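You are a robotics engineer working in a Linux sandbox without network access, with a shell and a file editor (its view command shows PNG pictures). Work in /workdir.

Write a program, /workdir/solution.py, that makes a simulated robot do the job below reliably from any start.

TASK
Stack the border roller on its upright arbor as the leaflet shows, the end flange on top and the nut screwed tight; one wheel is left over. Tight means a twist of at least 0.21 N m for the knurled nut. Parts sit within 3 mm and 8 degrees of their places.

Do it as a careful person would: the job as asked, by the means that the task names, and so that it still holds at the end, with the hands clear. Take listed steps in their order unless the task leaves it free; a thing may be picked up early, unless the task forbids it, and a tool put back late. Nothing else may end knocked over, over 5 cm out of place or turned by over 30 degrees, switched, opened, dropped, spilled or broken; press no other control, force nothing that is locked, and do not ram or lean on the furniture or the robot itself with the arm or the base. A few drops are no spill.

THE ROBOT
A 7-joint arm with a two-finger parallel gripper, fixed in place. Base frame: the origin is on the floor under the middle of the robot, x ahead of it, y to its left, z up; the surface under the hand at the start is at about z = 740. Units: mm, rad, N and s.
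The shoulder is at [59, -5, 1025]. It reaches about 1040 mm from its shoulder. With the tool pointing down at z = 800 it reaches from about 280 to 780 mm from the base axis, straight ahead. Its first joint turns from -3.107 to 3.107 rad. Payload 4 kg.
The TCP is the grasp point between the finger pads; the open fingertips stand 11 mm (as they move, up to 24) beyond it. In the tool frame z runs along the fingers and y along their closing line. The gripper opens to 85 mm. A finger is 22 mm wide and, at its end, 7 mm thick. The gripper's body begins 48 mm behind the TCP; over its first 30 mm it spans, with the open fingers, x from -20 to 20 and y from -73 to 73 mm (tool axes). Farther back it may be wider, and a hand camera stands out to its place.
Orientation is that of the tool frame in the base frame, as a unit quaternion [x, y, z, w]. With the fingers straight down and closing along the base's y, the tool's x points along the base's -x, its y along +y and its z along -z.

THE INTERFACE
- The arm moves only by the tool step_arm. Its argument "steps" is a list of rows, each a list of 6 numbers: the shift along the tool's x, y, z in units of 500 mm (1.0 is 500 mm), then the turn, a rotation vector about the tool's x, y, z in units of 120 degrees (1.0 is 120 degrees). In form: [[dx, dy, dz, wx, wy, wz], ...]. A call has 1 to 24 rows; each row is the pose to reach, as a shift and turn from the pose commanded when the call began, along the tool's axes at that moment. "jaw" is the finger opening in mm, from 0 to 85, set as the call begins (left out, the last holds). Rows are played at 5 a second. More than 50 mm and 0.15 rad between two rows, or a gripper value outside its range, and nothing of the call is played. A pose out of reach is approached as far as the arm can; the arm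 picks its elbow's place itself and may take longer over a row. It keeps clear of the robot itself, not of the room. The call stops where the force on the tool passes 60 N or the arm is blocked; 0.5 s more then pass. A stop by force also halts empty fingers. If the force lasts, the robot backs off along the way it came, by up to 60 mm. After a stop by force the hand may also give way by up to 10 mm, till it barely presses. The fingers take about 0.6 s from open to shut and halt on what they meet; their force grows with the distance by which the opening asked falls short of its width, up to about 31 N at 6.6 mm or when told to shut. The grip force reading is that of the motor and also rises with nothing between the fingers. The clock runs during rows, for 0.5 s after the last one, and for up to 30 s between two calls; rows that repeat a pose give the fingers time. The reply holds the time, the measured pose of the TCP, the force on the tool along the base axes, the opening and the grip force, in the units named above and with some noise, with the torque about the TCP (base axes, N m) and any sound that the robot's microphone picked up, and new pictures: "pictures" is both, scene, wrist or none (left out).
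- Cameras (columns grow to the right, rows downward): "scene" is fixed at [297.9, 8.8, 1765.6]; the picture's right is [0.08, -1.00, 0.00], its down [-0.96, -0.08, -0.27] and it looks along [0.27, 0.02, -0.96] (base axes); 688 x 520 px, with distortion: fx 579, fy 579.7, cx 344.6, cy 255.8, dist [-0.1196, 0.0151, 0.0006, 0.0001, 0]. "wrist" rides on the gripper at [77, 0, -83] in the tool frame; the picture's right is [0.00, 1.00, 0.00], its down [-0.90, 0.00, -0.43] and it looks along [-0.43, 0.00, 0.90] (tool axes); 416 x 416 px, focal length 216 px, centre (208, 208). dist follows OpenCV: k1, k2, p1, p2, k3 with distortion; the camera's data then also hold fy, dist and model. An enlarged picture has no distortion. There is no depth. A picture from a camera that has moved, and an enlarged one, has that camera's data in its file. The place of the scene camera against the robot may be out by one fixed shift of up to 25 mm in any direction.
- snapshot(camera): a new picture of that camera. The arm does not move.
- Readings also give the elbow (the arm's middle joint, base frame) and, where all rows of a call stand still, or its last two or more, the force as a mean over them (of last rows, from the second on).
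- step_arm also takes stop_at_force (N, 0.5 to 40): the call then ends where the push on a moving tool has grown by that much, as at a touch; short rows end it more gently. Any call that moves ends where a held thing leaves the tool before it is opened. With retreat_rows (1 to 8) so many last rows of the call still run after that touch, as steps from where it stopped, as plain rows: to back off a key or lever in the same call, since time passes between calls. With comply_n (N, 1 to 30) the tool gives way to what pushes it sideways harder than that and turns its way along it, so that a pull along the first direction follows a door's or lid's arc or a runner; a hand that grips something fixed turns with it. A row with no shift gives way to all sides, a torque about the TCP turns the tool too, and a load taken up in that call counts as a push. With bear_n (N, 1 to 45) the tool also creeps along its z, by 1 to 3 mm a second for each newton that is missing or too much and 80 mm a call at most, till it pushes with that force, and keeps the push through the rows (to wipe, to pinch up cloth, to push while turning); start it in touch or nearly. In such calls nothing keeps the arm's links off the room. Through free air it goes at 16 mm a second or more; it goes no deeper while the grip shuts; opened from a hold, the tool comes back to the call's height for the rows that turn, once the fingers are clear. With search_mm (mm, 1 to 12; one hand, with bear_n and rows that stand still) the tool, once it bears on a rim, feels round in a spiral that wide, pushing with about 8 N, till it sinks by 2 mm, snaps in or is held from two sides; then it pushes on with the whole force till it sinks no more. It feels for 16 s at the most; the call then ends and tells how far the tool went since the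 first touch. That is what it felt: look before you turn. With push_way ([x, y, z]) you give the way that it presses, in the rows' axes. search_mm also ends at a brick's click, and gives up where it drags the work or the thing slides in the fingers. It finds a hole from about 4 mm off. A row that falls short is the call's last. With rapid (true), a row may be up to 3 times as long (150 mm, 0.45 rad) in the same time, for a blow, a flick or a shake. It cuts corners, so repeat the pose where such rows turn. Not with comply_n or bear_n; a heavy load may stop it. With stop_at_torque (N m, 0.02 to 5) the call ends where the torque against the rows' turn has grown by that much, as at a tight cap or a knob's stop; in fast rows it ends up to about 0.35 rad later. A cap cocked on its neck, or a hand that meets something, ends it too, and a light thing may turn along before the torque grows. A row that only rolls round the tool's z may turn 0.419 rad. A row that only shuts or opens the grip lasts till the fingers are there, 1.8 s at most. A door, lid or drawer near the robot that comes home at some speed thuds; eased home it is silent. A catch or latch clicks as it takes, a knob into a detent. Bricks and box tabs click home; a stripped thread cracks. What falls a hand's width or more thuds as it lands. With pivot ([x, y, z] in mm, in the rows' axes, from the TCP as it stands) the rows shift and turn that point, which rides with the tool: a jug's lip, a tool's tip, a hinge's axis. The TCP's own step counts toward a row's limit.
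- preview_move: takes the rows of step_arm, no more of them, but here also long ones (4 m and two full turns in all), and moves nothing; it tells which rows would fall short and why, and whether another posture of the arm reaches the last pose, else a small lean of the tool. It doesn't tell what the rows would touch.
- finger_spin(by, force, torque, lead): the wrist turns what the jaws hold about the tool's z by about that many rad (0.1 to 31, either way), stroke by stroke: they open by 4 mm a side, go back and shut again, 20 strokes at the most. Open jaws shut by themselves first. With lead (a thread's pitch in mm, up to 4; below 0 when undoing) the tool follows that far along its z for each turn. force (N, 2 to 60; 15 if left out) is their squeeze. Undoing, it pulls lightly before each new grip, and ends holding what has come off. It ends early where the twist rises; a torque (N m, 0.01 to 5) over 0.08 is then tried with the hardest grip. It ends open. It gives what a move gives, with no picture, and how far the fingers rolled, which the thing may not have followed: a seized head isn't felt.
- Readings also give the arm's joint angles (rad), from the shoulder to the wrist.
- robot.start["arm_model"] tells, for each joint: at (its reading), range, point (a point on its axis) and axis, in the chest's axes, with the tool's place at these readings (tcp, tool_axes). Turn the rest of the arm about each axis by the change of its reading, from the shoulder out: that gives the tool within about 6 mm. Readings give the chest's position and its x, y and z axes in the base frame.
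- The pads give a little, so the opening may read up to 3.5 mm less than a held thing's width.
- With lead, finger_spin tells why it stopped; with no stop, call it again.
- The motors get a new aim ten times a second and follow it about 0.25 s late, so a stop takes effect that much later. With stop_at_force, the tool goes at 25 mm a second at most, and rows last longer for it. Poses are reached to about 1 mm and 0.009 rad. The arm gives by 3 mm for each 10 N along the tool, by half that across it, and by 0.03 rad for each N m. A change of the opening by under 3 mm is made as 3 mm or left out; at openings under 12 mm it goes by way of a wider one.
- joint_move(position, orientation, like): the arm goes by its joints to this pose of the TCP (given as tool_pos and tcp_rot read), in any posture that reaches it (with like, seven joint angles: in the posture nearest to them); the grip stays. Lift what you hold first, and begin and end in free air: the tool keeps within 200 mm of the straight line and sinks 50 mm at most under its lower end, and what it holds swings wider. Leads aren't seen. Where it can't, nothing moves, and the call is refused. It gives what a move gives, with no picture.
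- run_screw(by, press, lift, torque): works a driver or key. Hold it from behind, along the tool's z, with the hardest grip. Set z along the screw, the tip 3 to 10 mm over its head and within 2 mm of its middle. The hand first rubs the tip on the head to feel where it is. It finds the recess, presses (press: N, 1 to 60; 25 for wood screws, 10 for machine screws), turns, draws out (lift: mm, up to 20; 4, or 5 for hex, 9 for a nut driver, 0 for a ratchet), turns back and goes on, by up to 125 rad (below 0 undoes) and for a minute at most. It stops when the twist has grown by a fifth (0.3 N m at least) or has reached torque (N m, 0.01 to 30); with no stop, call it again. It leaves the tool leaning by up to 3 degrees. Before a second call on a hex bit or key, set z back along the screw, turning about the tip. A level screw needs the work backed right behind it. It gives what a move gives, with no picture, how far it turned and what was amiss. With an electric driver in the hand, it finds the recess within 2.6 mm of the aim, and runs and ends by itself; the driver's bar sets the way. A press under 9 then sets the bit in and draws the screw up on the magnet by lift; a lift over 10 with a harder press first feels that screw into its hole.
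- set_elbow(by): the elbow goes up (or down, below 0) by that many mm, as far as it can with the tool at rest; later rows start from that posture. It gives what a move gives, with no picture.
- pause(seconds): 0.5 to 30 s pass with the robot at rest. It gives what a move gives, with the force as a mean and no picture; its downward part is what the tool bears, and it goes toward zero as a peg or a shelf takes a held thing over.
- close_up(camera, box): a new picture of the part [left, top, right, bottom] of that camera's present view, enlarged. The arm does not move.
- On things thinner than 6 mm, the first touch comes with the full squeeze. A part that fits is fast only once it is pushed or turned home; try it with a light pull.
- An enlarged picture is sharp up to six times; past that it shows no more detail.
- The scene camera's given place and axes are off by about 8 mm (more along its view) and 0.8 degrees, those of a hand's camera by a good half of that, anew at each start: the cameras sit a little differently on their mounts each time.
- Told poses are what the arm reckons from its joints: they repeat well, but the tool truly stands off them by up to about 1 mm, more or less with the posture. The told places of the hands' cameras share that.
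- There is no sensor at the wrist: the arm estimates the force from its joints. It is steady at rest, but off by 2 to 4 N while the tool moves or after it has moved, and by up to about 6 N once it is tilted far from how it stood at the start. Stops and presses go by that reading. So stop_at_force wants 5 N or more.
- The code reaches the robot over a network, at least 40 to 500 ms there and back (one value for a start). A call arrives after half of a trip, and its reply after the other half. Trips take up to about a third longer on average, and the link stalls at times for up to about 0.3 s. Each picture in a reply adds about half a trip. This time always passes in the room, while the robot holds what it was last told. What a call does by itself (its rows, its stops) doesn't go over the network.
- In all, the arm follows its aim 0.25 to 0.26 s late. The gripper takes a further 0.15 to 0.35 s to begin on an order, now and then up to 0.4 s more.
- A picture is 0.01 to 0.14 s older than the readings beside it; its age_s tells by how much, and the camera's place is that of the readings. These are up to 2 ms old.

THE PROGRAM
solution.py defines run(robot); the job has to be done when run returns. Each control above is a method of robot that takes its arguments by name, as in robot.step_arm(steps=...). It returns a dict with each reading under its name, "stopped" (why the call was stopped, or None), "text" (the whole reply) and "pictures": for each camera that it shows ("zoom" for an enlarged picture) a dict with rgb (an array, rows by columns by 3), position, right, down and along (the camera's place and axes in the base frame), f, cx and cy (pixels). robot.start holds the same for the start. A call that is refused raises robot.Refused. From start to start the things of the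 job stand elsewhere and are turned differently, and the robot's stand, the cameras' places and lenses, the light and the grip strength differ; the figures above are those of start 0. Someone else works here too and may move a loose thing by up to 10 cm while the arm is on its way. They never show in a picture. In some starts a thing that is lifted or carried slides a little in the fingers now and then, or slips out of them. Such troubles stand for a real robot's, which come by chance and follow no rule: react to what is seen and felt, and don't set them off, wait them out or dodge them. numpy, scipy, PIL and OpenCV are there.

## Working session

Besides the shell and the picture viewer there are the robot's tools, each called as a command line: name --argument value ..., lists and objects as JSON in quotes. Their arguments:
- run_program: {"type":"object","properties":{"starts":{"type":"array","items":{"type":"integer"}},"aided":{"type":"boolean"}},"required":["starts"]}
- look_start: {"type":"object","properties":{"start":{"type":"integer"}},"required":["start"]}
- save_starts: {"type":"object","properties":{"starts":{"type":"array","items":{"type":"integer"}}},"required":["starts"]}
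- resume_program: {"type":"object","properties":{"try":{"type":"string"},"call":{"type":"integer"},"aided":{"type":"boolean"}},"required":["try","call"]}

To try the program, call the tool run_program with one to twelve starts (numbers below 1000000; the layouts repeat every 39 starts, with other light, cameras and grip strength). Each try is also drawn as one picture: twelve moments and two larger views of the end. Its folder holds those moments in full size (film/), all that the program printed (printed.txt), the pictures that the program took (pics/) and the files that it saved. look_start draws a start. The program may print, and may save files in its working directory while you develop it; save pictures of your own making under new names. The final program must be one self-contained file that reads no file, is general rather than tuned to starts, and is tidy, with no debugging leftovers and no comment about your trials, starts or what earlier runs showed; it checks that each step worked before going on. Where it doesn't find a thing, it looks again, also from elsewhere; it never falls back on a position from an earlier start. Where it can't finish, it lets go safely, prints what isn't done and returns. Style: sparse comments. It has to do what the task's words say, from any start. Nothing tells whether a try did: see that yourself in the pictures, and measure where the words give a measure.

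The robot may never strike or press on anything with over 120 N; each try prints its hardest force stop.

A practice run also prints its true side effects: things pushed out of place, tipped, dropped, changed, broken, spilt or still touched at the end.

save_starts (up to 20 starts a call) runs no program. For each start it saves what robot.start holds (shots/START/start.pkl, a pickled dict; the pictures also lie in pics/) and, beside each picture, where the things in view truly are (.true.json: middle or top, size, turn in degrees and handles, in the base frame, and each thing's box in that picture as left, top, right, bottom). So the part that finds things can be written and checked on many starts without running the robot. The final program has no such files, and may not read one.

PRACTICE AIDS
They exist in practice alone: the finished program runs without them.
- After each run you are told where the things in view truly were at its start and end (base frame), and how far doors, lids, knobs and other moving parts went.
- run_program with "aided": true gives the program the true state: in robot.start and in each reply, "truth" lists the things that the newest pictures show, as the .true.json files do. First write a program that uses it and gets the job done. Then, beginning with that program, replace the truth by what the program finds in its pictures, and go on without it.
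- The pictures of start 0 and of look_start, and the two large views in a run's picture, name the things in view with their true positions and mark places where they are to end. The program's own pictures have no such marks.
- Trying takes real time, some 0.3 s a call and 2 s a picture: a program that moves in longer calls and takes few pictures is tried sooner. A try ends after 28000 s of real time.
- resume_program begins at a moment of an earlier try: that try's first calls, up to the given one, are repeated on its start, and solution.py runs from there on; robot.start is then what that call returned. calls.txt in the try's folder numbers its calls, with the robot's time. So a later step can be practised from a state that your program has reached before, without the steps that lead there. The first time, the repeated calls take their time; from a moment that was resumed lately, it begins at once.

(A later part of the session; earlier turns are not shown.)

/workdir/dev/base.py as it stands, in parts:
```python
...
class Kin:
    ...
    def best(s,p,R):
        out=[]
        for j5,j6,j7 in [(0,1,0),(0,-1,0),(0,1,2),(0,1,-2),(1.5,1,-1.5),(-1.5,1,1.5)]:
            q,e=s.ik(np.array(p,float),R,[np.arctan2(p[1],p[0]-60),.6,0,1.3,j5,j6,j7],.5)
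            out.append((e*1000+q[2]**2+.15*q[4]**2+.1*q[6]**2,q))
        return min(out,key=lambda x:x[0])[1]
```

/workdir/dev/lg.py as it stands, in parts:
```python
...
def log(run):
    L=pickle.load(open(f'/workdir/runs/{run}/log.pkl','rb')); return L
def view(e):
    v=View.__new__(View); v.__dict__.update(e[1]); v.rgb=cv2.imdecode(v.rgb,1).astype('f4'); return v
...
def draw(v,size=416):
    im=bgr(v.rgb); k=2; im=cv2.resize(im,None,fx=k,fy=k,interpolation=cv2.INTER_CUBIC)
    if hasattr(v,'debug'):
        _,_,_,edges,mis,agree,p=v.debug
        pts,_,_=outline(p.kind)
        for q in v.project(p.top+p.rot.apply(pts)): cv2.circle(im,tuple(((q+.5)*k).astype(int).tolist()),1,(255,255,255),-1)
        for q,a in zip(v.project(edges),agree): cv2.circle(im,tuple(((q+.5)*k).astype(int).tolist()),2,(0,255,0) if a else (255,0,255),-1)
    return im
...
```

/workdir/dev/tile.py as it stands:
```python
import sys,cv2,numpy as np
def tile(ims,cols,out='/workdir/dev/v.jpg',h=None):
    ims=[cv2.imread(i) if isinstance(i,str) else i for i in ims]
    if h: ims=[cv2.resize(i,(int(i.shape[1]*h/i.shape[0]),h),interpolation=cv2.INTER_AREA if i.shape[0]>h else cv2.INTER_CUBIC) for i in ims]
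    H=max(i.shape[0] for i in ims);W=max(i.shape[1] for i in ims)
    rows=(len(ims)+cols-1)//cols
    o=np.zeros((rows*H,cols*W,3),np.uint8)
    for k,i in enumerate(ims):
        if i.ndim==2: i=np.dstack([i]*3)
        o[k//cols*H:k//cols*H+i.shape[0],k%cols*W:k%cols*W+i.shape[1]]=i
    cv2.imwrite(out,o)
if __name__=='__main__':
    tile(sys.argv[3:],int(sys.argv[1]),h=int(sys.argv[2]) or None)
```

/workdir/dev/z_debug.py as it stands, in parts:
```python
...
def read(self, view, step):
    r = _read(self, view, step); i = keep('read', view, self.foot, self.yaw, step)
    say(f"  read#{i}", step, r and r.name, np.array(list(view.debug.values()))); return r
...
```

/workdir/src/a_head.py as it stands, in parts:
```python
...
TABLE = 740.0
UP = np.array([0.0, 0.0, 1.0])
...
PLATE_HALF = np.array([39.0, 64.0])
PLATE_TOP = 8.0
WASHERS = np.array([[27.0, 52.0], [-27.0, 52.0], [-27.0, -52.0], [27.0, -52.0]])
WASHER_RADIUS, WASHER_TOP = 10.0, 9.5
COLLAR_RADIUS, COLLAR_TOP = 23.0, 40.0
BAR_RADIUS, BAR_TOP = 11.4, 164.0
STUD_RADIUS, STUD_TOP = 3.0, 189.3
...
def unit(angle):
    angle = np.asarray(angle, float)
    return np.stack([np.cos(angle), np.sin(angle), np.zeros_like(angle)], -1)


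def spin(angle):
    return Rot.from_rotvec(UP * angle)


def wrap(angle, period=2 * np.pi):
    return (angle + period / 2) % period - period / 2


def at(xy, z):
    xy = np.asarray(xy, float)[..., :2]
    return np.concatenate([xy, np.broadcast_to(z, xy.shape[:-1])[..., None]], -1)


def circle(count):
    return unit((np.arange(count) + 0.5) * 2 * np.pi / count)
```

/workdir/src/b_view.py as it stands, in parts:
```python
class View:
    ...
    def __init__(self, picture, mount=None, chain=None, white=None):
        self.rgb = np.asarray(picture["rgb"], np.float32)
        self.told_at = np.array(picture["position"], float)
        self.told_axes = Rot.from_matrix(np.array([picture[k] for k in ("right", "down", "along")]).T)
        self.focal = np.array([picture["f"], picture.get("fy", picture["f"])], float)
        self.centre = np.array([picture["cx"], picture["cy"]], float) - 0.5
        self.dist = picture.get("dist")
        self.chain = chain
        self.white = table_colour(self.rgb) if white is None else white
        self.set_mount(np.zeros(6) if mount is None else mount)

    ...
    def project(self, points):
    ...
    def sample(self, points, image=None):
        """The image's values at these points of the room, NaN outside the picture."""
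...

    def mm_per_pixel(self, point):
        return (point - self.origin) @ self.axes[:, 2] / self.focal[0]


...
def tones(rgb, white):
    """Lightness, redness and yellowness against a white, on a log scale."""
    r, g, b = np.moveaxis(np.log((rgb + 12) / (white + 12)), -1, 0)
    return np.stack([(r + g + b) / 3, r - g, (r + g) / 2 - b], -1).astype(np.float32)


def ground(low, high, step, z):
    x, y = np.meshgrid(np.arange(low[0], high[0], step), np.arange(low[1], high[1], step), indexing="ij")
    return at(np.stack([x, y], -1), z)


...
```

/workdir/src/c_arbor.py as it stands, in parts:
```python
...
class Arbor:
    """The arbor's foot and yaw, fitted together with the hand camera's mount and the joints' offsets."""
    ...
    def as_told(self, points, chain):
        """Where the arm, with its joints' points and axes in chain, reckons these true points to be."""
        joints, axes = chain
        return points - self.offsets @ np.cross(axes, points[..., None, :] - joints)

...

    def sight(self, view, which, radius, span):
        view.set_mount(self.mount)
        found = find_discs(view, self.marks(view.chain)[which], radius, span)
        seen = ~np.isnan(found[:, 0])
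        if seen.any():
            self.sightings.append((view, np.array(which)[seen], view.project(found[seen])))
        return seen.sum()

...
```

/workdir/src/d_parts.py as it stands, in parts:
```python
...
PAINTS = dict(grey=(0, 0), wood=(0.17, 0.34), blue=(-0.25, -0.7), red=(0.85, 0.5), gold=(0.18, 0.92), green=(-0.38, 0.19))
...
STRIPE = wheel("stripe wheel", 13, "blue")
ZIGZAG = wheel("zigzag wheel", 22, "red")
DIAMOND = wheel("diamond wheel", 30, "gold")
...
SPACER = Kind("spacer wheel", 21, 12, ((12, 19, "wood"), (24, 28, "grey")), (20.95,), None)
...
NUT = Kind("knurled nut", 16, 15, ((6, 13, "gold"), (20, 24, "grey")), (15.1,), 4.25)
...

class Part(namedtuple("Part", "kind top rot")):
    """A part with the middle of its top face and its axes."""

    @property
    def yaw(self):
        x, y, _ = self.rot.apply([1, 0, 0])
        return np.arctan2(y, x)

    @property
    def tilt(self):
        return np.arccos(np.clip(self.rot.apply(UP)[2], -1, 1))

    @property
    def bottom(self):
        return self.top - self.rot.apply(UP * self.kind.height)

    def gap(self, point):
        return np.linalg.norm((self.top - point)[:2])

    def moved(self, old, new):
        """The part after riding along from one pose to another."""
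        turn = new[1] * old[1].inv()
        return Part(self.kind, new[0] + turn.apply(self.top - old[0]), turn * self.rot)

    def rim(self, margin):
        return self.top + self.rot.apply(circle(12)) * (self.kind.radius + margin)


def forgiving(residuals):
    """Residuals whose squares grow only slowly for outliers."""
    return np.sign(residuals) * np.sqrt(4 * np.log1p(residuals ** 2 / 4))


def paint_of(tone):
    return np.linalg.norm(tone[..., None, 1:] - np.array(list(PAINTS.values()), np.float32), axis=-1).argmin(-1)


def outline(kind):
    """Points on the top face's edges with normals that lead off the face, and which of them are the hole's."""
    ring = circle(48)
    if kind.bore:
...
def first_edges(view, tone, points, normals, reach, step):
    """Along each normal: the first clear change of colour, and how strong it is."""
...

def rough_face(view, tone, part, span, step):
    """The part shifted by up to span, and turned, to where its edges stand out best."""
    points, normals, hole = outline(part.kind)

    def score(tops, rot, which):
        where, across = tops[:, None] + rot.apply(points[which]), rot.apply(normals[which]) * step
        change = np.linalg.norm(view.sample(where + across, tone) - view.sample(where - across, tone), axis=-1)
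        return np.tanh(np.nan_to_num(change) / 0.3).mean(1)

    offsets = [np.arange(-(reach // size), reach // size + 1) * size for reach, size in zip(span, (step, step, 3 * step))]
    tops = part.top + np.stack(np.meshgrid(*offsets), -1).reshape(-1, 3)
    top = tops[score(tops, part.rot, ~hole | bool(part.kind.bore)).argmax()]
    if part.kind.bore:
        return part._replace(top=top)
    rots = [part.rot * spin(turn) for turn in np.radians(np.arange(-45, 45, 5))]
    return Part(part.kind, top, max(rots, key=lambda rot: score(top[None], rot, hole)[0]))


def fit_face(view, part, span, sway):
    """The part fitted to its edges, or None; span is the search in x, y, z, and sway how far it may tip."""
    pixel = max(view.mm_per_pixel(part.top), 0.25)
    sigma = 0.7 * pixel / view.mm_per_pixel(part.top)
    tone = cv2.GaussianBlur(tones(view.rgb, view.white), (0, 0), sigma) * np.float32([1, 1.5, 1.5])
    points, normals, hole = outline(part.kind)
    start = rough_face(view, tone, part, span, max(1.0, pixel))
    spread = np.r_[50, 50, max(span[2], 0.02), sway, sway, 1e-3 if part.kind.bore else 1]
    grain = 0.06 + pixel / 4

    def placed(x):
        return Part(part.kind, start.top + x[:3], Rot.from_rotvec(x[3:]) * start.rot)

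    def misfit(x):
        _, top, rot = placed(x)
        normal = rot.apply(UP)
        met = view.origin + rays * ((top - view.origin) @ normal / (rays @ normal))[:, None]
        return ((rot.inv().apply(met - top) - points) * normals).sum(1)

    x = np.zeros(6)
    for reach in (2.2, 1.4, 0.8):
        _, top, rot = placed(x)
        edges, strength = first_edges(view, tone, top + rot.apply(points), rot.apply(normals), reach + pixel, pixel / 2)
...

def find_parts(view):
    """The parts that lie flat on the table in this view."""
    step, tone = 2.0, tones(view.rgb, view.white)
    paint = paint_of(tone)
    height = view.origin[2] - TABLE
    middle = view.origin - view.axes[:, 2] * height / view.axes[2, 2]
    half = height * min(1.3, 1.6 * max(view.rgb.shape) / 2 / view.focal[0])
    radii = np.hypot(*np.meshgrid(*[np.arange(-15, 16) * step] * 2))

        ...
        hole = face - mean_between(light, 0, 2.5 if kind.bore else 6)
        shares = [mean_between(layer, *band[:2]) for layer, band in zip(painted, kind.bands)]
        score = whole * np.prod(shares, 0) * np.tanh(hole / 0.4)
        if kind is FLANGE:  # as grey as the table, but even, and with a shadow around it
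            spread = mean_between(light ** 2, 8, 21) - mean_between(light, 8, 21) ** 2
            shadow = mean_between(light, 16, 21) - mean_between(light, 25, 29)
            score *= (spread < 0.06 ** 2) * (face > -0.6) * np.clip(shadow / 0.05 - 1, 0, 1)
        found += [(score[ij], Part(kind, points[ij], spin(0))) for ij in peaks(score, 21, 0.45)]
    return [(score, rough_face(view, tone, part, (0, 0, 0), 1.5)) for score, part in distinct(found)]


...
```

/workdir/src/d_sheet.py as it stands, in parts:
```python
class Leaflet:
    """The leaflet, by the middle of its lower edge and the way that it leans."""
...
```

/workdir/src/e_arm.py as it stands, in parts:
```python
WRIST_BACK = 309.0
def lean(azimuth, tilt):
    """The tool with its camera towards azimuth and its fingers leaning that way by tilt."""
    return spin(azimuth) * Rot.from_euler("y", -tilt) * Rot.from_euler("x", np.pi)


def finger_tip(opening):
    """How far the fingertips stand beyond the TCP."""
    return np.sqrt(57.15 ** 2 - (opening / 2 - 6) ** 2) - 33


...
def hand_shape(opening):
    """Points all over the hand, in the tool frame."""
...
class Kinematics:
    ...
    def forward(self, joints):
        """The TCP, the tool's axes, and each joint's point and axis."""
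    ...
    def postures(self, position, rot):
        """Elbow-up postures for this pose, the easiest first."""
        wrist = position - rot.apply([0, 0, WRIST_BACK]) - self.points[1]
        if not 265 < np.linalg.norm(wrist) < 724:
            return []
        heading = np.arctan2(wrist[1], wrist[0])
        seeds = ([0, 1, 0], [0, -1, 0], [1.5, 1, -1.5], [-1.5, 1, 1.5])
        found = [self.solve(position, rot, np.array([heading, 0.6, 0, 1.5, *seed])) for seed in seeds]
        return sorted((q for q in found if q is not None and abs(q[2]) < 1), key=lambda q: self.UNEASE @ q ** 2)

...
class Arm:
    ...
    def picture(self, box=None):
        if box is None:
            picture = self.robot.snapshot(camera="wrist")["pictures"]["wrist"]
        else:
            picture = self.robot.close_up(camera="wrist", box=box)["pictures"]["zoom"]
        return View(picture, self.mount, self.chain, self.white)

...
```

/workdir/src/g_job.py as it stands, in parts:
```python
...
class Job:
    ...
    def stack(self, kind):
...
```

View /workdir/dev/v.jpg

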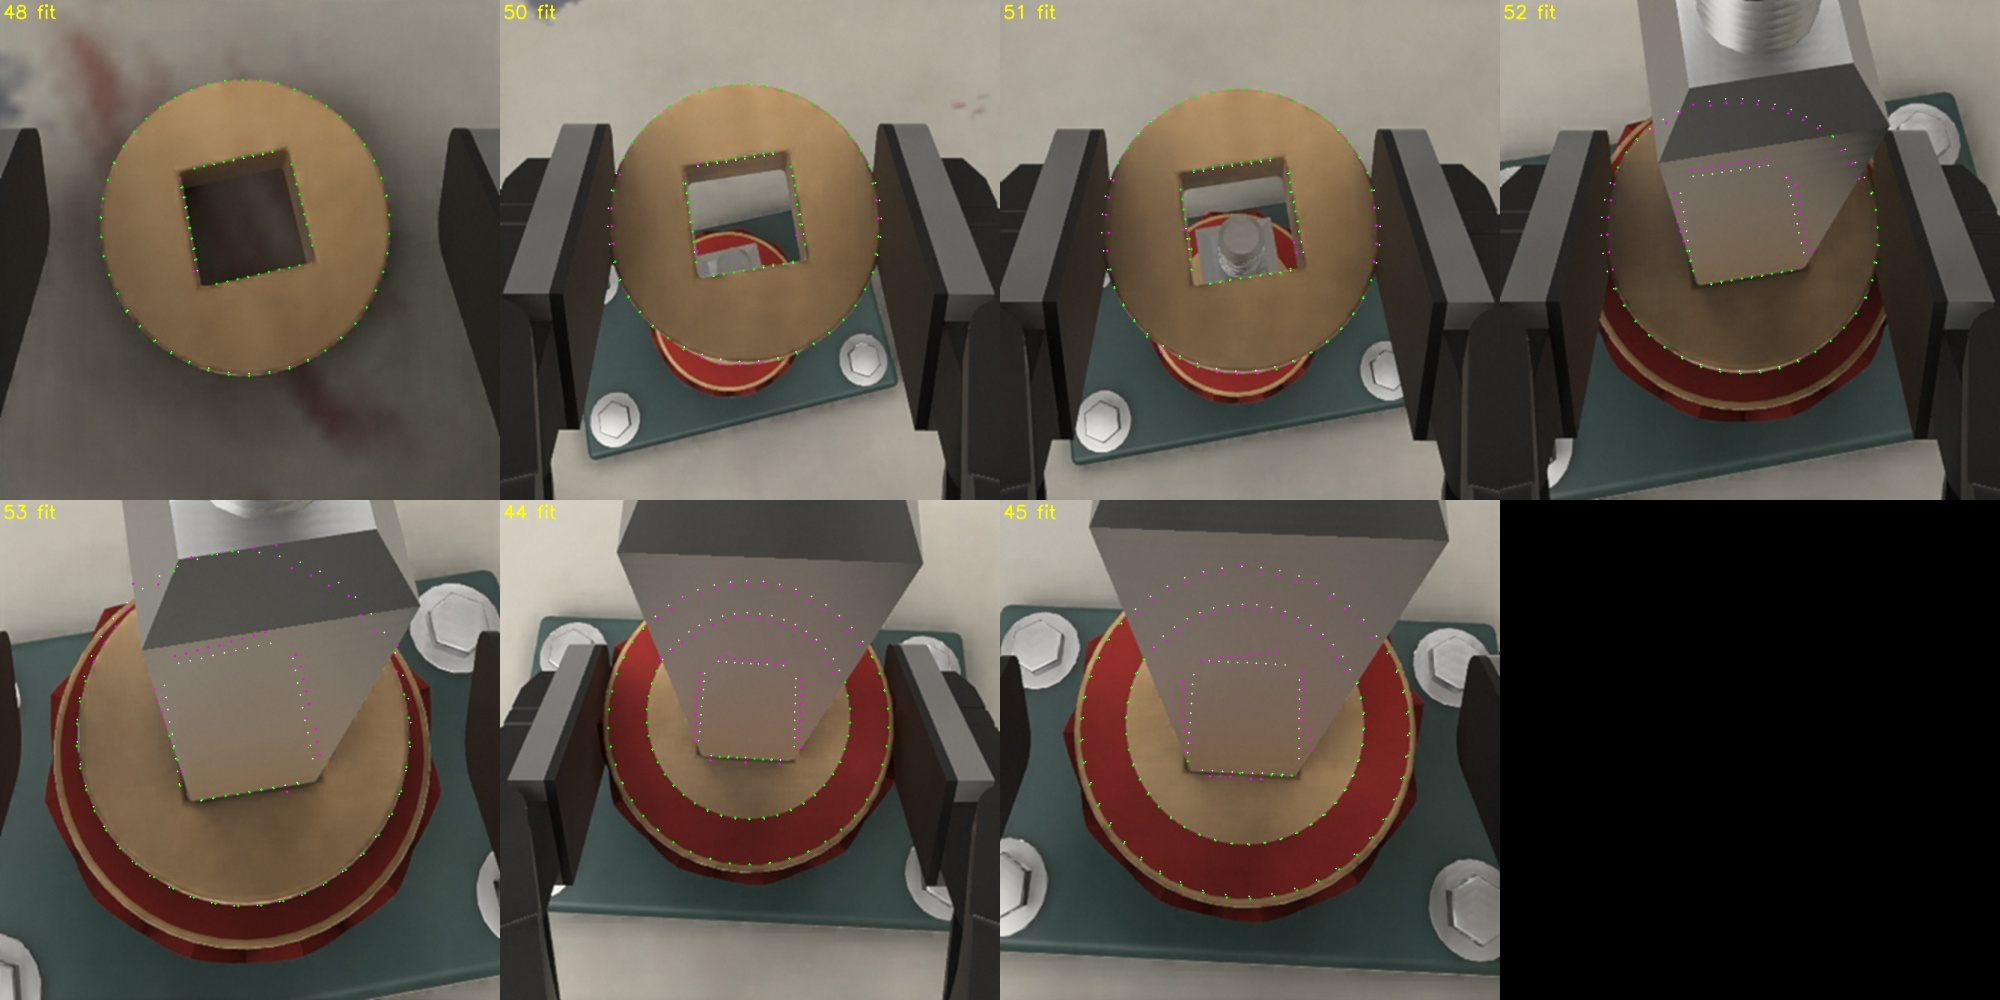

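```bash
cd /workdir/runs && for s in 2 4; do echo == $s; tail -n 12 018_start$s/trace.txt | sed 's/q=\[[^]]*\]//' | cut -c1-150; done; echo == 7; grep -n "fit#41" -B9 018_start7/trace.txt | sed 's/q=\[[^]]*\]//' | cut -c1-150; ls 018_start4 018_start4/film | head -40; cat 018_start4/printed.txt | head
```

```text
== 2
> grasp grip cost 0.33 az 47 tilt 50 zigzag [715.73 301.35 762.  ] yaw -30.0 tilt 0.0
  t=122.8 [643.7  47.6 994.7] w=72.8 F=[2.8 0.  0.4]  
> travel_by False   30
  t=125.0 [711.  297.  893.4] w=72.5 F=[ 2.1 -1.1  2.3]  
> glance 
  find#37 [('zig', 0.98, 716, 299)]
  t=126.9 [711.  294.3 802.4] w=72.5 F=[2.8 0.3 3.1]  
  fit#38 OK zigzag [716.68 299.5  762.  ] yaw -34.0 tilt 0.6 moved [ 0.71  0.68 -0.  ] [0.89 1.   1.  ]
  t=129.6 [711.2 294.8 762.9] w=72.5 F=[3.7 0.4 3.1]  
  fit#39 OK zigzag [716.55 299.59 762.  ] yaw -34.2 tilt 0.2 moved [-0.13  0.09  0.  ] [0.97 1.   1.  ]
  t=131.6 [711.4 294.5 763.4] w=55.5 F=[3.6 0.3 3.1]  
  t=133.4 [712.  294.4 823.2] w=0.0 F=[3.2 1.6 1.3]  stopped in row 2: the held thing left the tool; the commanded pose is now the measured one stoppe
== 4
  find#39 [('zig', 0.98, 826, 186)]
  t=122.8 [820.  187.4 803.6] w=72.5 F=[ 1.1 -1.3  1.8]  
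  fit#40 OK zigzag [825.6  187.27 761.97] yaw -18.0 tilt 2.4 moved [-0.73  0.81 -0.03] [0.97 1.   1.  ]
  t=125.4 [818.1 187.5 763.1] w=72.5 F=[ 1.6 -1.9  0.7]  
  fit#41 OK zigzag [825.71 187.28 761.94] yaw -17.5 tilt 2.6 moved [ 0.12  0.01 -0.03] [0.86 1.   1.  ]
  t=127.4 [818.  187.4 763.4] w=55.9 F=[ 1.5 -1.9  0.6]  
  t=128.6 [817.5 187.4 823.1] w=55.9 F=[ 1.5 -1.2 -1.2]  
> thread zigzag wheel
  fit#42 OK zigzag [825.31 185.85 821.12] yaw -17.7 tilt 0.5 moved [ 0.1  -1.43 -0.52] [1. 1. 1.]
> travel_by True   40
  t=130.4 [817.7 187.2 942.9] w=55.9 F=[ 1.6 -2.7 -0.7]  
  t=132.2 [704.5  65.6 978.4] w=1.5 F=[ 2.3 -0.3  1. ]  stopped in row 5: the held thing left the tool; the commanded pose is now the measured one hea
== 7
107-  fit#39 OK zigzag [690.41 332.87 762.01] yaw 17.4 tilt 0.3 moved [-0.35 -0.08  0.01] [1. 1. 1.]
108-  t=130.2 [683.5 331.9 763.4] w=55.7 F=[-0.8 -1.5 -0.9]  
109-  t=131.2 [683.2 331.6 822.5] w=55.7 F=[ 0.3 -1.1 -1.2]  
110-> thread zigzag wheel
111-  fit#40 OK zigzag [689.9  333.36 821.19] yaw 17.5 tilt 0.1 moved [-0.21  0.79  0.1 ] [1. 1. 1.]
112-> travel_by True   40
113-  t=133.4 [683.7 332.  983.3] w=55.7 F=[ 0.3  0.5 -3.1]  
114-  t=135.3 [641.6 100.3 997.3] w=55.7 F=[-0.2  0.2 -2.2]  
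115-> line_up 194.3 1.0
116:  fit#41 OK zigzag [648.69  99.69 989.77] yaw -2.8 tilt 1.1 moved [ 0.17 -0.25 -6.2 ] [0.89 1.   1.  ]
018_start4:
calls.txt
film
film.png
log.pkl
pics
printed.txt
solution.py
trace.txt

018_start4/film:
00_0s.png
01_15s.png
02_21s.png
03_37s.png
04_51s.png
05_64s.png
06_70s.png
07_82s.png
08_93s.png
09_110s.png
10_121s.png
11_132s.png
Not done: lost
```

View /workdir/runs/018_start4/film.png

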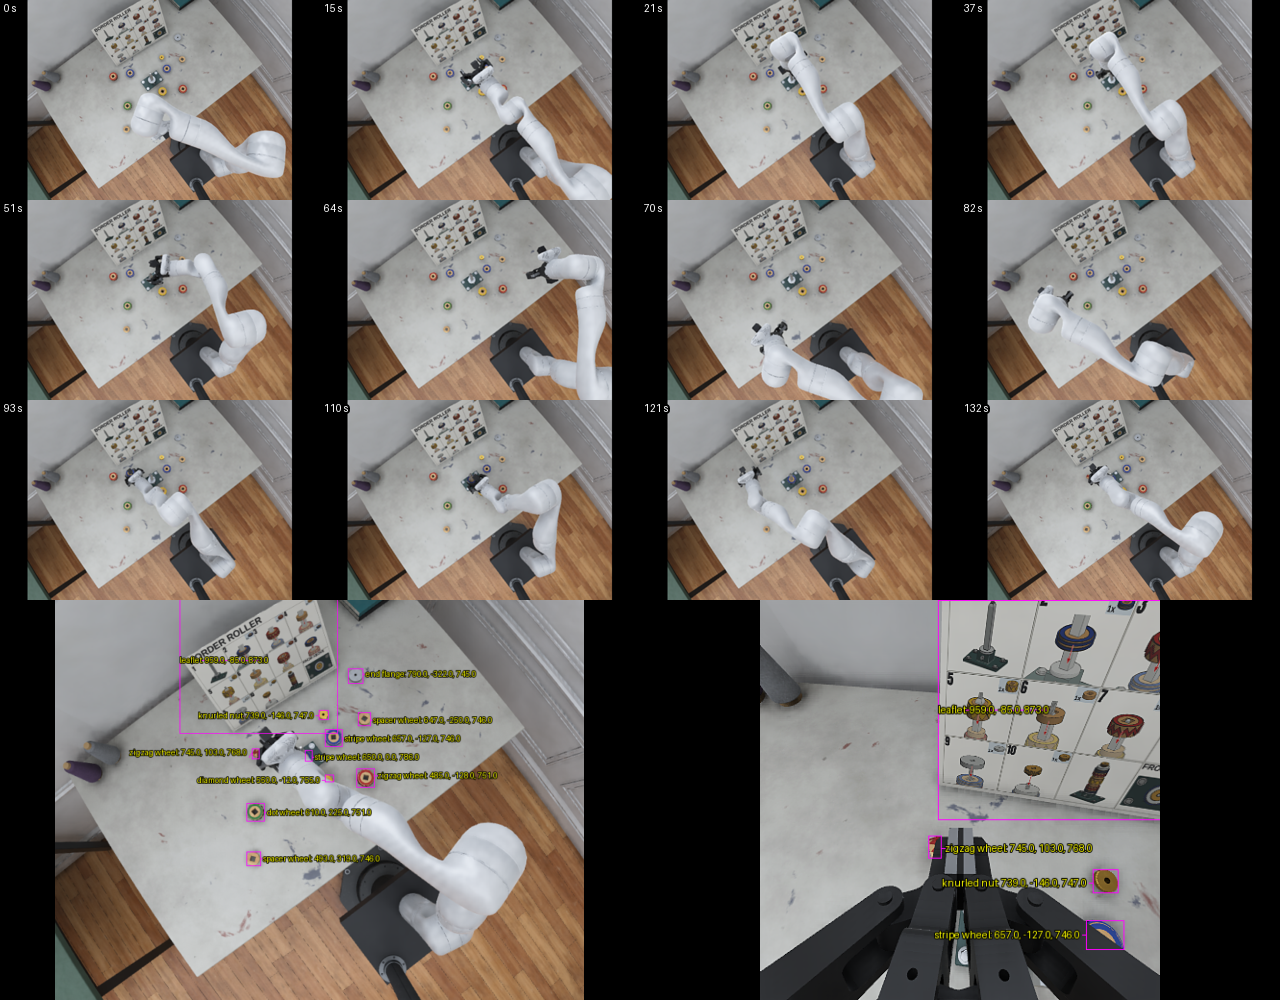

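```bash
cd /workdir && cp -r src dev/src_018 && python - <<'EOF'
import re
p='src/d_parts.py'; s=open(p).read()
a=s.index('class Part('); b=s.index('def forgiving')
s=s[:a]+'''class Part(namedtuple("Part", "kind top rot")):
    """A part with the middle of its top face and its axes."""

    @classmethod
    def lying(cls, kind, place, rot):
        """The part flat on the table, turned about as rot says."""
        return cls(kind, at(place, TABLE + kind.height), spin(bearing(rot.apply([1, 0, 0]))))

    @property
    def axis(self):
        return self.rot.apply(UP)

    @property
    def tilt(self):
        return np.arccos(np.clip(self.axis[2], -1, 1))

    @property
    def middle(self):
        return self.top - self.axis * self.kind.height / 2

    @property
    def bottom(self):
        return self.top - self.axis * self.kind.height

    @property
    def flat(self):
        return self.tilt < 0.1 and abs(self.bottom[2] - TABLE) < 3

    def flipped(self):
        return Part(self.kind, self.bottom, self.rot * Rot.from_euler("x", np.pi))

    def gap(self, point):
        return np.linalg.norm((self.middle - point)[:2])

    def distance(self, points):
        x, y, z = self.rot.inv().apply(points - self.middle).T
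        return np.maximum(np.hypot(x, y) - self.kind.radius, np.abs(z) - self.kind.height / 2)

    def moved(self, old, new):
        """The part after riding along from one pose to another."""
        turn = new[1] * old[1].inv()
        return Part(self.kind, new[0] + turn.apply(self.top - old[0]), turn * self.rot)

    def ring(self, radius, count=12):
        return self.top + self.rot.apply(circle(count)) * radius


'''+s[b:]
a=s.index('def rough_face'); b=s.index('def find_parts')
s=s[:a]+'''def rough_face(view, tone, part, span, step):
    """The part shifted by up to span, and turned, to where its edges stand out best."""
    points, normals, hole = outline(part.kind)

    def score(tops, rot, which):
        where, across = tops[:, None] + rot.apply(points[which]), rot.apply(normals[which]) * step
        change = np.linalg.norm(view.sample(where + across, tone) - view.sample(where - across, tone), axis=-1)
        return np.tanh(np.nan_to_num(change) / 0.3).mean(1)

    across, along = (np.arange(-(reach // size), reach // size + 1) * size for reach, size in zip(span, (step, 2 * step)))
    tops = part.top + part.rot.apply(np.stack(np.meshgrid(across, across, along), -1).reshape(-1, 3))
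    top = tops[score(tops, part.rot, ~hole | bool(part.kind.bore)).argmax()]
    if part.kind.bore:
        return part._replace(top=top)
    rots = [part.rot * spin(turn) for turn in np.radians(np.arange(-45, 45, 5))]
    return Part(part.kind, top, max(rots, key=lambda rot: score(top[None], rot, hole)[0]))


def paint_share(view, part):
    """How much of the face has the paint that it should have, in the band where that is least."""
    shares = []
    for inner, outer, paint in part.kind.bands:
        colours = view.sample(part.ring((inner + outer) / 2, 36))
        colours = colours[~np.isnan(colours[:, 0])]
        if outer < part.kind.radius:
            shares.append(np.sum(paint_of(tones(colours, view.white)) == list(PAINTS).index(paint)) / max(len(colours), 1))
    return min(shares)


def fit_face(view, part, span, sway):
    """The part fitted to its edges, or None; span is the search across and along its axis, sway how far it may tip."""
    pixel = max(view.mm_per_pixel(part.top), 0.25)
    sigma = 0.7 * pixel / view.mm_per_pixel(part.top)
    tone = cv2.GaussianBlur(tones(view.rgb, view.white), (0, 0), sigma) * np.float32([1, 1.5, 1.5])
    points, normals, hole = outline(part.kind)
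    start = rough_face(view, tone, part, span, max(1.0, pixel))
    spread = np.r_[span[0], span[0], span[1], sway, sway, 1e-3 if part.kind.bore else 1]
    grain = 0.06 + pixel / 4

    def placed(x):
        return Part(part.kind, start.top + start.rot.apply(x[:3] * spread[:3]), start.rot * Rot.from_rotvec(x[3:] * spread[3:]))

    def misfit(x):
        _, top, rot = placed(x)
        normal = rot.apply(UP)
        met = view.origin + rays * ((top - view.origin) @ normal / (rays @ normal))[:, None]
        return ((rot.inv().apply(met - top) - points) * normals).sum(1)

    x = np.zeros(6)
    for reach in (2.2, 1.4, 0.8):
        _, top, rot = placed(x)
        edges, strength = first_edges(view, tone, top + rot.apply(points), rot.apply(normals), reach + pixel, pixel / 2)
        rays, weight = edges - view.origin, np.clip(strength / 0.15, 0, 1)
        x = least_squares(lambda x: np.r_[forgiving(weight * misfit(x) / grain), x], x, x_scale="jac").x
    shown = ~hole & ~np.isnan(view.sample(edges, tone)[:, 0])
    agree = (np.abs(misfit(x)) < 0.15 + 2 * grain) & (weight > 0.3) & shown
    part = placed(x)
    view.debug = shown[~hole].mean(), agree.sum() / max(shown.sum(), 1), paint_share(view, part), edges, misfit(x), agree, part
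    return part if agree.sum() > max(0.55 * shown.sum(), 14) and paint_share(view, part) > 0.3 else None


'''+s[b:]
s=s.replace("rough_face(view, tone, part, (0, 0, 0), 1.5)","rough_face(view, tone, part, (0, 0), 1.5)")
open(p,'w').write(s)

p='src/a_head.py'; s=open(p).read()
s=s.replace('''def spin(angle):''','''def bearing(vector):
    return np.arctan2(vector[1], vector[0])


def spin(angle):''')
s=s.replace("BAR_RADIUS, BAR_TOP = 11.4, 164.0","BAR_HALF, BAR_RADIUS, BAR_TOP = 8.0, 11.4, 164.0")
open(p,'w').write(s)

p='src/b_view.py'; s=open(p).read()
s=s.replace('''    def mm_per_pixel(self, point):''','''    def blank(self, points):
        """Take what lies within these points' outline out of the picture."""
        hull = cv2.convexHull(np.int32(np.clip(self.project(points), -1e4, 1e4)))
        self.rgb[cv2.fillConvexPoly(np.zeros(self.rgb.shape[:2], np.uint8), hull, 1) > 0] = np.nan

    def mm_per_pixel(self, point):''')
s=s.replace('self.rgb = np.asarray(picture["rgb"], np.float32)','self.rgb = np.array(picture["rgb"], np.float32)')
open(p,'w').write(s)

p='src/c_arbor.py'; s=open(p).read()
s=s.replace('''    def sight(self, view, which, radius, span):''','''    def blank_out(self, view, above):
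        """Take the bar and the stud out of the view, as far as they stand above this z."""
        low, ceiling = above - self.foot[2], view.origin[2] - self.foot[2] - 25
        for ring, high in ((circle(4) * (BAR_RADIUS + 0.7), BAR_TOP + 2), (circle(12) * 4.7, STUD_TOP)):
            if low < min(high, ceiling):
                points = np.vstack([at(ring, low), at(ring, min(high, ceiling))])
                view.blank(self.as_told(self.foot + spin(self.yaw).apply(points), view.chain))

    def sight(self, view, which, radius, span):''')
open(p,'w').write(s)
EOF
cat > dev/refit.py <<'EOF'
from lg import *
import re
def arbor_of(run):
    l=[l for l in open(f'/workdir/runs/{run}/trace.txt') if l.startswith('  arbor')][0]
    v=np.array(re.findall(r'-?\d+\.\d*(?:e-?\d+)?',l),float)
    a=Arbor(v[0],v[1],np.radians(v[3])); a.foot[2]=v[2]; a.offsets=np.radians(v[10:17]); return a
if __name__=='__main__':
  rows=[]
  for s in (1,3,5,6,7,8):
    run=f'018_start{s}'; L=log(run); a=arbor_of(run)
    for i,e in enumerate(L):
        if e[0]!='fit': continue
        v=view(e); p=part(e); span,sway=e[2][1:]
        a.blank_out(v,p.top[2])
        r=fit_face(v,p,span[1:],sway); q=v.debug[6]
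        onbar=p.gap(a.foot)<10 and p.top[2]<930
        d=q.top-p.top
        if not r or (onbar and (p.kind is SPACER or p.kind.bore)) or v.debug[1]<0.72: print(s,i,p.kind.name[:4],'OK' if r else 'FAIL',q.top,'d',d,f'tilt {np.degrees(q.tilt):.1f}',np.array(v.debug[:3]))
EOF
cd dev && python refit.py
```

```text
1 53 spac OK [600.69  48.65 826.51] d [-0.75 -0.94  0.17] tilt 17.8 [0.69 0.94 1.  ]
1 54 spac OK [600.77  48.87 827.08] d [ 0.24  0.28 -2.99] tilt 17.5 [0.69 0.97 1.  ]
1 55 spac OK [600.85  49.64 826.57] d [-0.13 -0.2  -0.48] tilt 4.4 [0.67 1.   1.  ]
1 72 spac OK [601.31  49.91 866.75] d [ 0.08 -0.02 -2.83] tilt 12.0 [0.79 1.   1.  ]
1 73 spac OK [601.05  49.52 868.84] d [-0.01 -0.28 -0.61] tilt 1.5 [0.79 1.   1.  ]
1 97 end  OK [601.1   50.12 914.63] d [-0.11 -0.35  0.09] tilt 1.0 [1.   0.96 1.  ]
1 98 end  OK [600.94  50.05 915.15] d [-0.08  0.25  0.63] tilt 0.7 [1. 1. 1.]
1 100 knur FAIL [759.89 -33.62 755.  ] d [0.73 0.   0.  ] tilt 1.3 [1.   0.52 1.  ]
1 101 knur FAIL [760.03 -33.82 755.  ] d [ 0.14 -0.2  -0.01] tilt 1.6 [1.   0.52 1.  ]
1 102 knur OK [760.36 -33.19 817.47] d [0.85 0.75 2.67] tilt 1.8 [1.   0.62 0.94]
1 103 knur OK [ 604.55 -134.34  837.57] d [-0.55  0.84 -0.16] tilt 1.8 [1.  0.6 1. ]
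1 112 knur OK [601.69  50.89 932.67] d [0.68 1.05 3.02] tilt 0.3 [1.   1.   0.44]
1 113 knur OK [601.11  50.74 931.19] d [0.11 0.92 1.54] tilt 1.1 [1.   0.85 1.  ]
1 114 knur OK [600.76  50.97 927.93] d [-0.24  1.15 -1.71] tilt 0.7 [1. 1. 1.]
1 115 knur OK [601.4   50.89 927.68] d [ 0.39  1.05 -1.97] tilt 0.8 [1.   0.96 1.  ]
3 52 spac OK [599.01  -0.74 827.13] d [-0.7   0.01 -0.03] tilt 11.1 [0.65 0.9  1.  ]
3 53 spac OK [599.04  -0.49 827.69] d [-0.43  0.06  0.38] tilt 1.6 [0.65 1.   1.  ]
5 51 spac OK [599.12 -52.27 827.31] d [-0.11 -1.46 -0.08] tilt 20.3 [0.71 0.85 1.  ]
5 52 spac OK [598.86 -52.48 829.71] d [-0.17 -0.26  0.04] tilt 21.7 [0.71 0.94 1.  ]
5 53 spac OK [598.84 -52.31 827.93] d [-0.25 -0.35 -1.66] tilt 20.4 [0.69 0.94 1.  ]
5 54 spac OK [598.84 -51.4  826.88] d [-0.38 -0.86 -0.19] tilt 8.9 [0.71 0.97 1.  ]
6 50 spac OK [699.52 -49.9  898.38] d [-1.17 -0.52 -1.81] tilt 15.0 [1. 1. 1.]
6 51 spac OK [699.02 -50.12 827.43] d [-0.52 -0.77  0.49] tilt 19.4 [0.69 1.   1.  ]
6 52 spac OK [699.68 -49.23 827.26] d [-0.36 -0.09 -0.23] tilt 4.2 [0.67 1.   1.  ]
7 51 spac OK [649.18 100.46 825.8 ] d [-0.7   0.36 -1.65] tilt 8.4 [0.67 1.   1.  ]
7 52 spac OK [649.7  100.16 826.55] d [-0.09  0.41 -0.8 ] tilt 2.9 [0.67 1.   1.  ]
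8 51 spac OK [599.64 200.49 899.01] d [-0.69 -0.21 -1.69] tilt 11.5 [1.   0.92 1.  ]
8 52 spac OK [599.4  199.69 900.29] d [-0.67 -0.35 -0.22] tilt 15.9 [1.   0.98 1.  ]
8 53 spac OK [599.32 200.53 827.29] d [0.73 0.47 0.58] tilt 9.1 [0.69 1.   1.  ]
8 54 spac OK [599.4  199.57 827.85] d [-0.49  0.21 -3.93] tilt 20.2 [0.71 1.   1.  ]
8 55 spac OK [599.86 199.67 824.93] d [ 0.45 -0.03 -6.63] tilt 20.4 [0.71 0.97 1.  ]
8 56 spac OK [599.64 199.52 828.96] d [ 0.56  0.12 -9.48] tilt 22.3 [0.71 1.   1.  ]
```

```bash
cd /workdir/dev && cat > t1.py <<'EOF'
from refit import *
run='018_start1'; L=log(run); a=arbor_of(run); ims=[]
for i in (100,102,105,108,110,112,114,115,97,98,55,73):
    e=L[i]
    if e[0]!='fit': continue
    v=view(e); p=part(e); span,sway=e[2][1:]; a.blank_out(v,p.top[2]); fit_face(v,p,span[1:],sway)
    im=draw(v); cv2.putText(im,f'{i}',(5,30),0,1,(0,255,255),2); ims.append(im)
tile(ims,6,h=330,out='v.jpg')
EOF
python t1.py
```

```text
(no output)
```

View /workdir/dev/v.jpg

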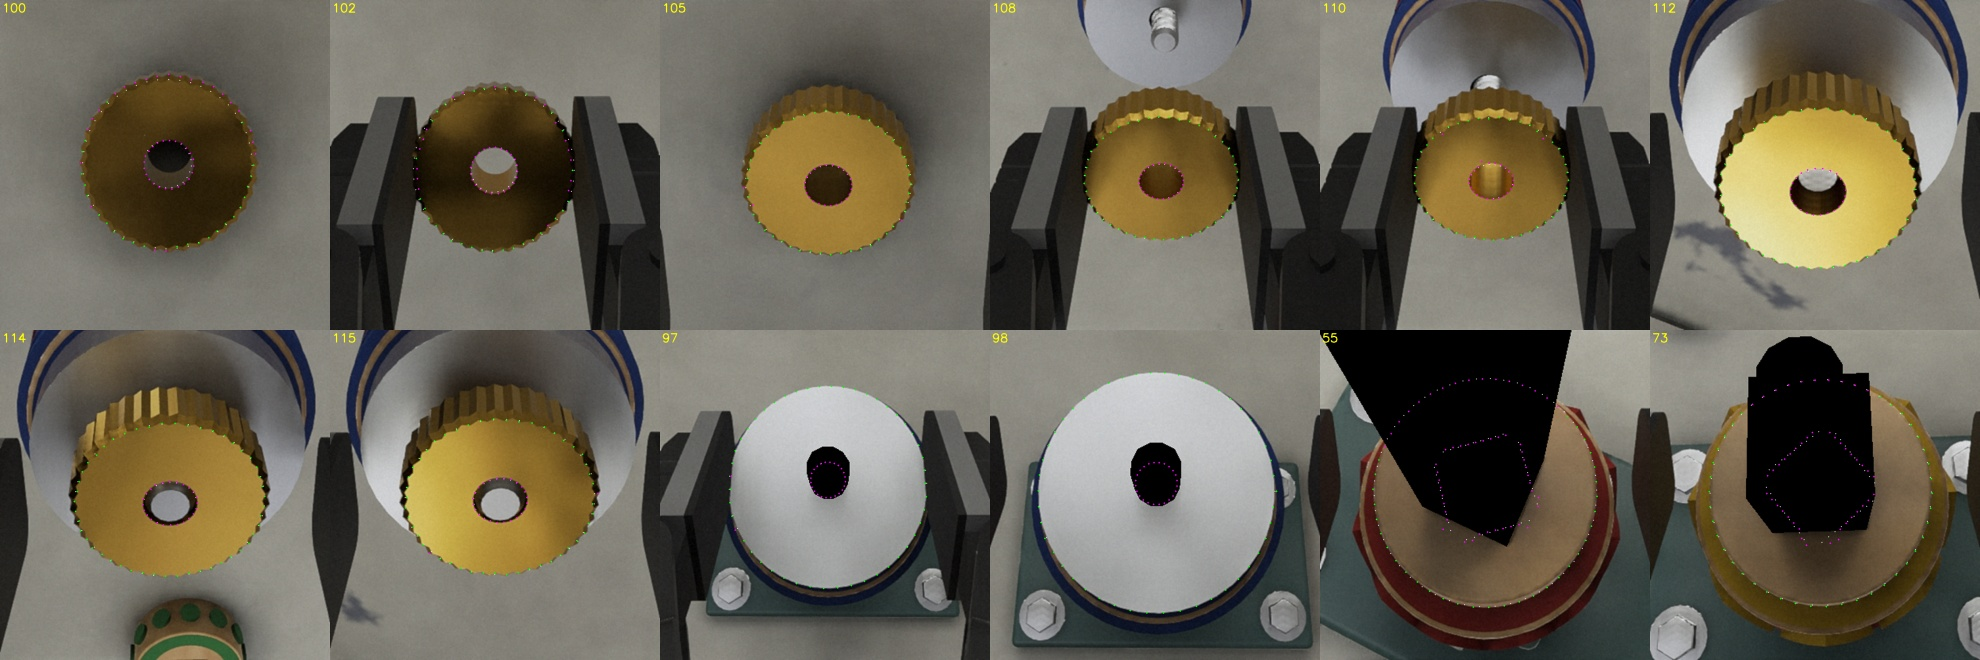

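```bash
cd /workdir && python - <<'EOF'
p='src/d_parts.py'; s=open(p).read()
a=s.index('def paint_share'); b=s.index('def fit_face')
s=s[:a]+'''def paint_share(view, part):
    """How much of the face shows its paint or glares, on the ring where that is least."""
    shares = []
    for *radii, paint in part.kind.bands:
        for radius in radii:
            colours = view.sample(part.ring(radius, 36))
            right = (paint_of(tones(colours, view.white)) == list(PAINTS).index(paint)) | (colours[:, 0] > 245)
            shown = ~np.isnan(colours[:, 0])
            if radius < part.kind.radius and shown.any():
                shares.append(right[shown].mean())
    return min(shares, default=0)


'''+s[b:]
s=s.replace("(np.abs(misfit(x)) < 0.15 + 2 * grain)","(np.abs(misfit(x)) < 0.3 + 2 * grain)").replace("max(0.55 * shown.sum(), 14)","max(0.5 * shown.sum(), 14)")
open(p,'w').write(s)

p='src/e_arm.py'; s=open(p).read()
s=s.replace('''def finger_tip(opening):''','''def facing(rot):
    """The tool's azimuth, as lean takes it."""
    return bearing(rot.apply([0, 1, 0])) + np.pi / 2


def finger_tip(opening):''')
s=s.replace("heading = np.arctan2(wrist[1], wrist[0])\n        seeds","seeds").replace("np.array([heading, 0.6, 0, 1.5, *seed])","np.array([bearing(wrist), 0.6, 0, 1.5, *seed])")
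open(p,'w').write(s.rstrip('\n')+'\n')
EOF
cat > src/f_bench.py <<'EOF'


LEANING = np.radians(50)  # lets a wheel go all the way down with the hand beside the arbor
SPARE = 16.0
Grip = namedtuple("Grip", "cost part position rot tilt")


def grip_pose(part, angle, tilt):
    """The tool's pose that has the pads across the part's middle and their lowest corners just off its base."""
    rot = part.rot * lean(angle, tilt)
    corner = unit(angle) * (12 * tilt / LEANING - 11) + UP * (4 if part.kind is NUT else 2)
    return part.bottom + part.rot.apply(corner) - rot.apply([-11, 0, finger_tip(2 * part.kind.radius)]), rot


class Bench:
    """What stands on the table, and which grips and ways stay clear of it."""

    def __init__(self, kinematics):
        self.kinematics = kinematics
        self.arbor = self.leaflet = self.area = None
        self.parts = []
        self.stack_top = COLLAR_TOP

    def clearance(self, points, but=None):
        """How far these points stay from everything that stands on the table."""
        if self.leaflet is None:
            return points[:, 2].min() - TABLE - Leaflet.HEIGHT
        local = spin(-self.arbor.yaw).apply(points - self.arbor.foot)
        across, out, high = np.abs(local[:, :2]), np.hypot(local[:, 0], local[:, 1]), local[:, 2]
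        columns = (33, COLLAR_TOP), (29, self.stack_top), (BAR_RADIUS, BAR_TOP), (4, STUD_TOP)
        gaps = [np.maximum(out - radius, high - top) for radius, top in columns]
        gaps += [np.maximum((across - PLATE_HALF).max(1), high - PLATE_TOP), self.leaflet.distance(points),
                 np.maximum(np.linalg.norm(across - WASHERS[0], axis=1) - WASHER_RADIUS, high - BOLT_TOP)]
        return np.min(gaps + [part.distance(points) for part in self.parts if part is not but])

    def way_clearance(self, way, opening):
        """The least clearance of hand and forearm in these postures."""
        gaps = []
        for joints in way:
            tcp, tool, points, _ = self.kinematics.forward(joints)
            forearm = np.linspace(points[3], points[5], 8)[:, None] + 50 * np.vstack([circle(6), -UP])
            body = np.vstack([hand_shape(opening)[::3] @ tool.T + tcp, forearm.reshape(-1, 3)])
            gaps.append(min(self.clearance(body), body[:, 2].min() - TABLE))
        return min(gaps)

    def room_at(self, spot):
        return self.clearance(at(spot, TABLE + 5)[None])

    def plan_grip(self, part, tilt):
        """The best grip on this part with the tool at this tilt from its axis, or None."""
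        shape = np.vstack([hand_shape(2 * part.kind.radius + spare) for spare in (0, SPARE)])
        grips = []
        for side in (part, part.flipped()) if part.tilt > 1 else (part,):
            for angle in np.radians(np.arange(0, 360, 6)):
                position, rot = grip_pose(side, angle, tilt)
                hand = position + rot.apply(shape)
                wrist = np.linalg.norm((position - rot.apply([0, 0, WRIST_BACK]) - self.kinematics.points[1])[:2])
                room = self.clearance(hand, but=part) if wrist > 275 and hand[:, 2].min() > TABLE + 1 else 0
                turn, skew = wrap(facing(rot) - bearing(part.top)), 0 if part.kind.bore else wrap(angle, np.pi / 2)
                cost = max(12 - room, 0) / 3 + 0.6 * abs(turn) + 1.5 * skew ** 2 + max(350 - wrist, 0) / 60
                if room > (4 if part.flat else 1):
                    grips.append(Grip(cost, side, position, rot, tilt))
        for grip in sorted(grips, key=lambda grip: grip.cost):
            if all(self.kinematics.postures(grip.position + UP * rise, grip.rot) for rise in (0, 200)):
                return grip
        return None

    def free_place(self, part, tilt, then):
        """A grip with this tilt for setting the part down where it can be taken with the other tilt."""
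        spots = ground(self.area.min_bound, self.area.max_bound, 20, TABLE).reshape(-1, 3)
        spots = spots[self.area.find_simplex(spots[:, :2]) >= 0]
        room = np.array([self.room_at(spot) for spot in spots])
        cost = np.abs(np.linalg.norm(spots[:, :2], axis=1) - 620) + 3 * np.clip(110 - room, 0, None)
        for spot in spots[np.argsort(cost + 0.2 * np.linalg.norm(spots - part.top, axis=1))[:12]]:
            there = Part.lying(part.kind, spot, spin(0))
            grip = self.room_at(spot) > part.kind.radius + 15 and self.plan_grip(there, tilt)
            if grip and self.plan_grip(there, then):
                return grip
        return None

    def on_table(self, view, part):
        """False for what only seems to lie there: drawings, and parts on the arbor."""
        sight = np.linspace(part.top, view.origin, 120)
        high, out = sight[:, 2] - TABLE, np.linalg.norm((sight - self.arbor.foot)[:, :2], axis=1)
        return self.leaflet.distance(sight).min() > 0 and not np.any((out < 14) & (high < STUD_TOP + 15))
EOF
sed -i 's/^WASHER_RADIUS, WASHER_TOP = 10.0, 9.5/WASHER_RADIUS, WASHER_TOP, BOLT_TOP = 10.0, 9.5, 16.0/' src/a_head.py
cat > dev/t2.py <<'EOF'
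from lib import *
K=Kinematics(start(0)); b=Bench(K); b.arbor=Arbor(600,0,0); b.leaflet=Leaflet(900,0,0)
def bar(points):
    l=points-b.arbor.foot; out=np.hypot(l[:,0],l[:,1]); 
    return min(np.maximum(out-BAR_RADIUS,l[:,2]-BAR_TOP).min(),np.maximum(out-4,l[:,2]-STUD_TOP).min())
for kind,h in ((STRIPE,40),(ZIGZAG,53),(SPACER,75),(DIAMOND,87),(SPACER,117)):
    p=Part(kind,np.array([600,0,TABLE+h+kind.height]),spin(0))
    row=[]
    for tilt in (35,40,45,50,55,60,70):
        pos,rot=grip_pose(p,0,LEANING); 
        t=Rot.from_euler('y',-np.radians(tilt-50)); pos=p.middle+t.apply(pos-p.middle); rot=t*rot
        hand=pos+rot.apply(hand_shape(2*kind.radius))
        row.append(min(bar(hand+UP*dz) for dz in range(0,100,5)))
    print(kind.name,np.array(row))
EOF
cd dev && python t2.py && python refit.py | awk '{print}' | grep -v "spac OK" | head -20
```

```text
stripe wheel [-2.84 -2.64  0.09  5.06 14.3  16.01 16.62]
zigzag wheel [-3.99  0.94  6.64 12.54 14.13 15.59 16.6 ]
spacer wheel [3.51 4.61 5.17 6.46 8.31 9.6  9.61]
diamond wheel [ 4.46  9.67 12.16 12.93 13.98 15.24 16.6 ]
spacer wheel [4.85 4.61 5.17 6.46 8.31 9.6  9.61]
1 97 end  OK [601.1   50.12 914.63] d [-0.11 -0.35  0.09] tilt 1.0 [1.   0.98 1.  ]
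1 98 end  OK [600.94  50.05 915.15] d [-0.08  0.25  0.63] tilt 0.7 [1. 1. 1.]
1 100 knur OK [759.89 -33.62 755.  ] d [0.73 0.   0.  ] tilt 1.3 [1.   0.71 1.  ]
1 101 knur OK [760.03 -33.82 755.  ] d [ 0.14 -0.2  -0.01] tilt 1.6 [1.   0.71 1.  ]
1 112 knur FAIL [601.69  50.89 932.67] d [0.68 1.05 3.02] tilt 0.3 [1.   1.   0.28]
1 113 knur OK [601.11  50.74 931.19] d [0.11 0.92 1.54] tilt 1.1 [1.  0.9 1. ]
1 114 knur OK [600.76  50.97 927.93] d [-0.24  1.15 -1.71] tilt 0.7 [1. 1. 1.]
1 115 knur OK [601.4   50.89 927.68] d [ 0.39  1.05 -1.97] tilt 0.8 [1.   1.   0.86]
```

```bash
cd /workdir/dev && cat > t1.py <<'EOF'
from refit import *
run='018_start1'; L=log(run); a=arbor_of(run)
e=L[112]; v=view(e); p=part(e); fit_face(v,p,(2,7),0.05); q=v.debug[6]
print(v.white, v.rgb.max((0,1)))
for r in (6,13):
    c=v.sample(q.ring(r,9)); print(np.c_[c,tones(c,v.white)])
EOF
python t1.py
```

```text
[148. 145. 135.] [236. 230. 232.]
[[226.02 212.65 132.21   0.25   0.04   0.4 ]
 [226.94 208.64 118.36   0.21   0.06   0.49]
 [216.56 196.2   99.56   0.12   0.07   0.6 ]
 [218.81 195.    93.78   0.1    0.09   0.65]
 [218.67 194.3   92.65   0.1    0.09   0.66]
 [221.75 197.93  98.84   0.13   0.09   0.62]
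 [226.75 205.82 116.68   0.2    0.07   0.5 ]
 [224.37 208.45 124.59   0.22   0.05   0.44]
 [227.37 215.3  138.07   0.26   0.03   0.37]]
[[228.16 218.1  151.81   0.3    0.02   0.29]
 [221.4  201.4  104.78   0.15   0.07   0.57]
 [206.28 176.39  75.45  -0.01   0.13   0.77]
 [197.26 165.91  67.83  -0.07   0.14   0.81]
 [189.62 156.93  62.96  -0.12   0.16   0.83]
 [198.13 166.38  69.42  -0.06   0.14   0.79]
 [224.57 206.35 115.42   0.19   0.06   0.5 ]
 [227.93 215.69 144.95   0.28   0.03   0.32]
 [229.96 223.27 170.43   0.34   0.01   0.19]]
```

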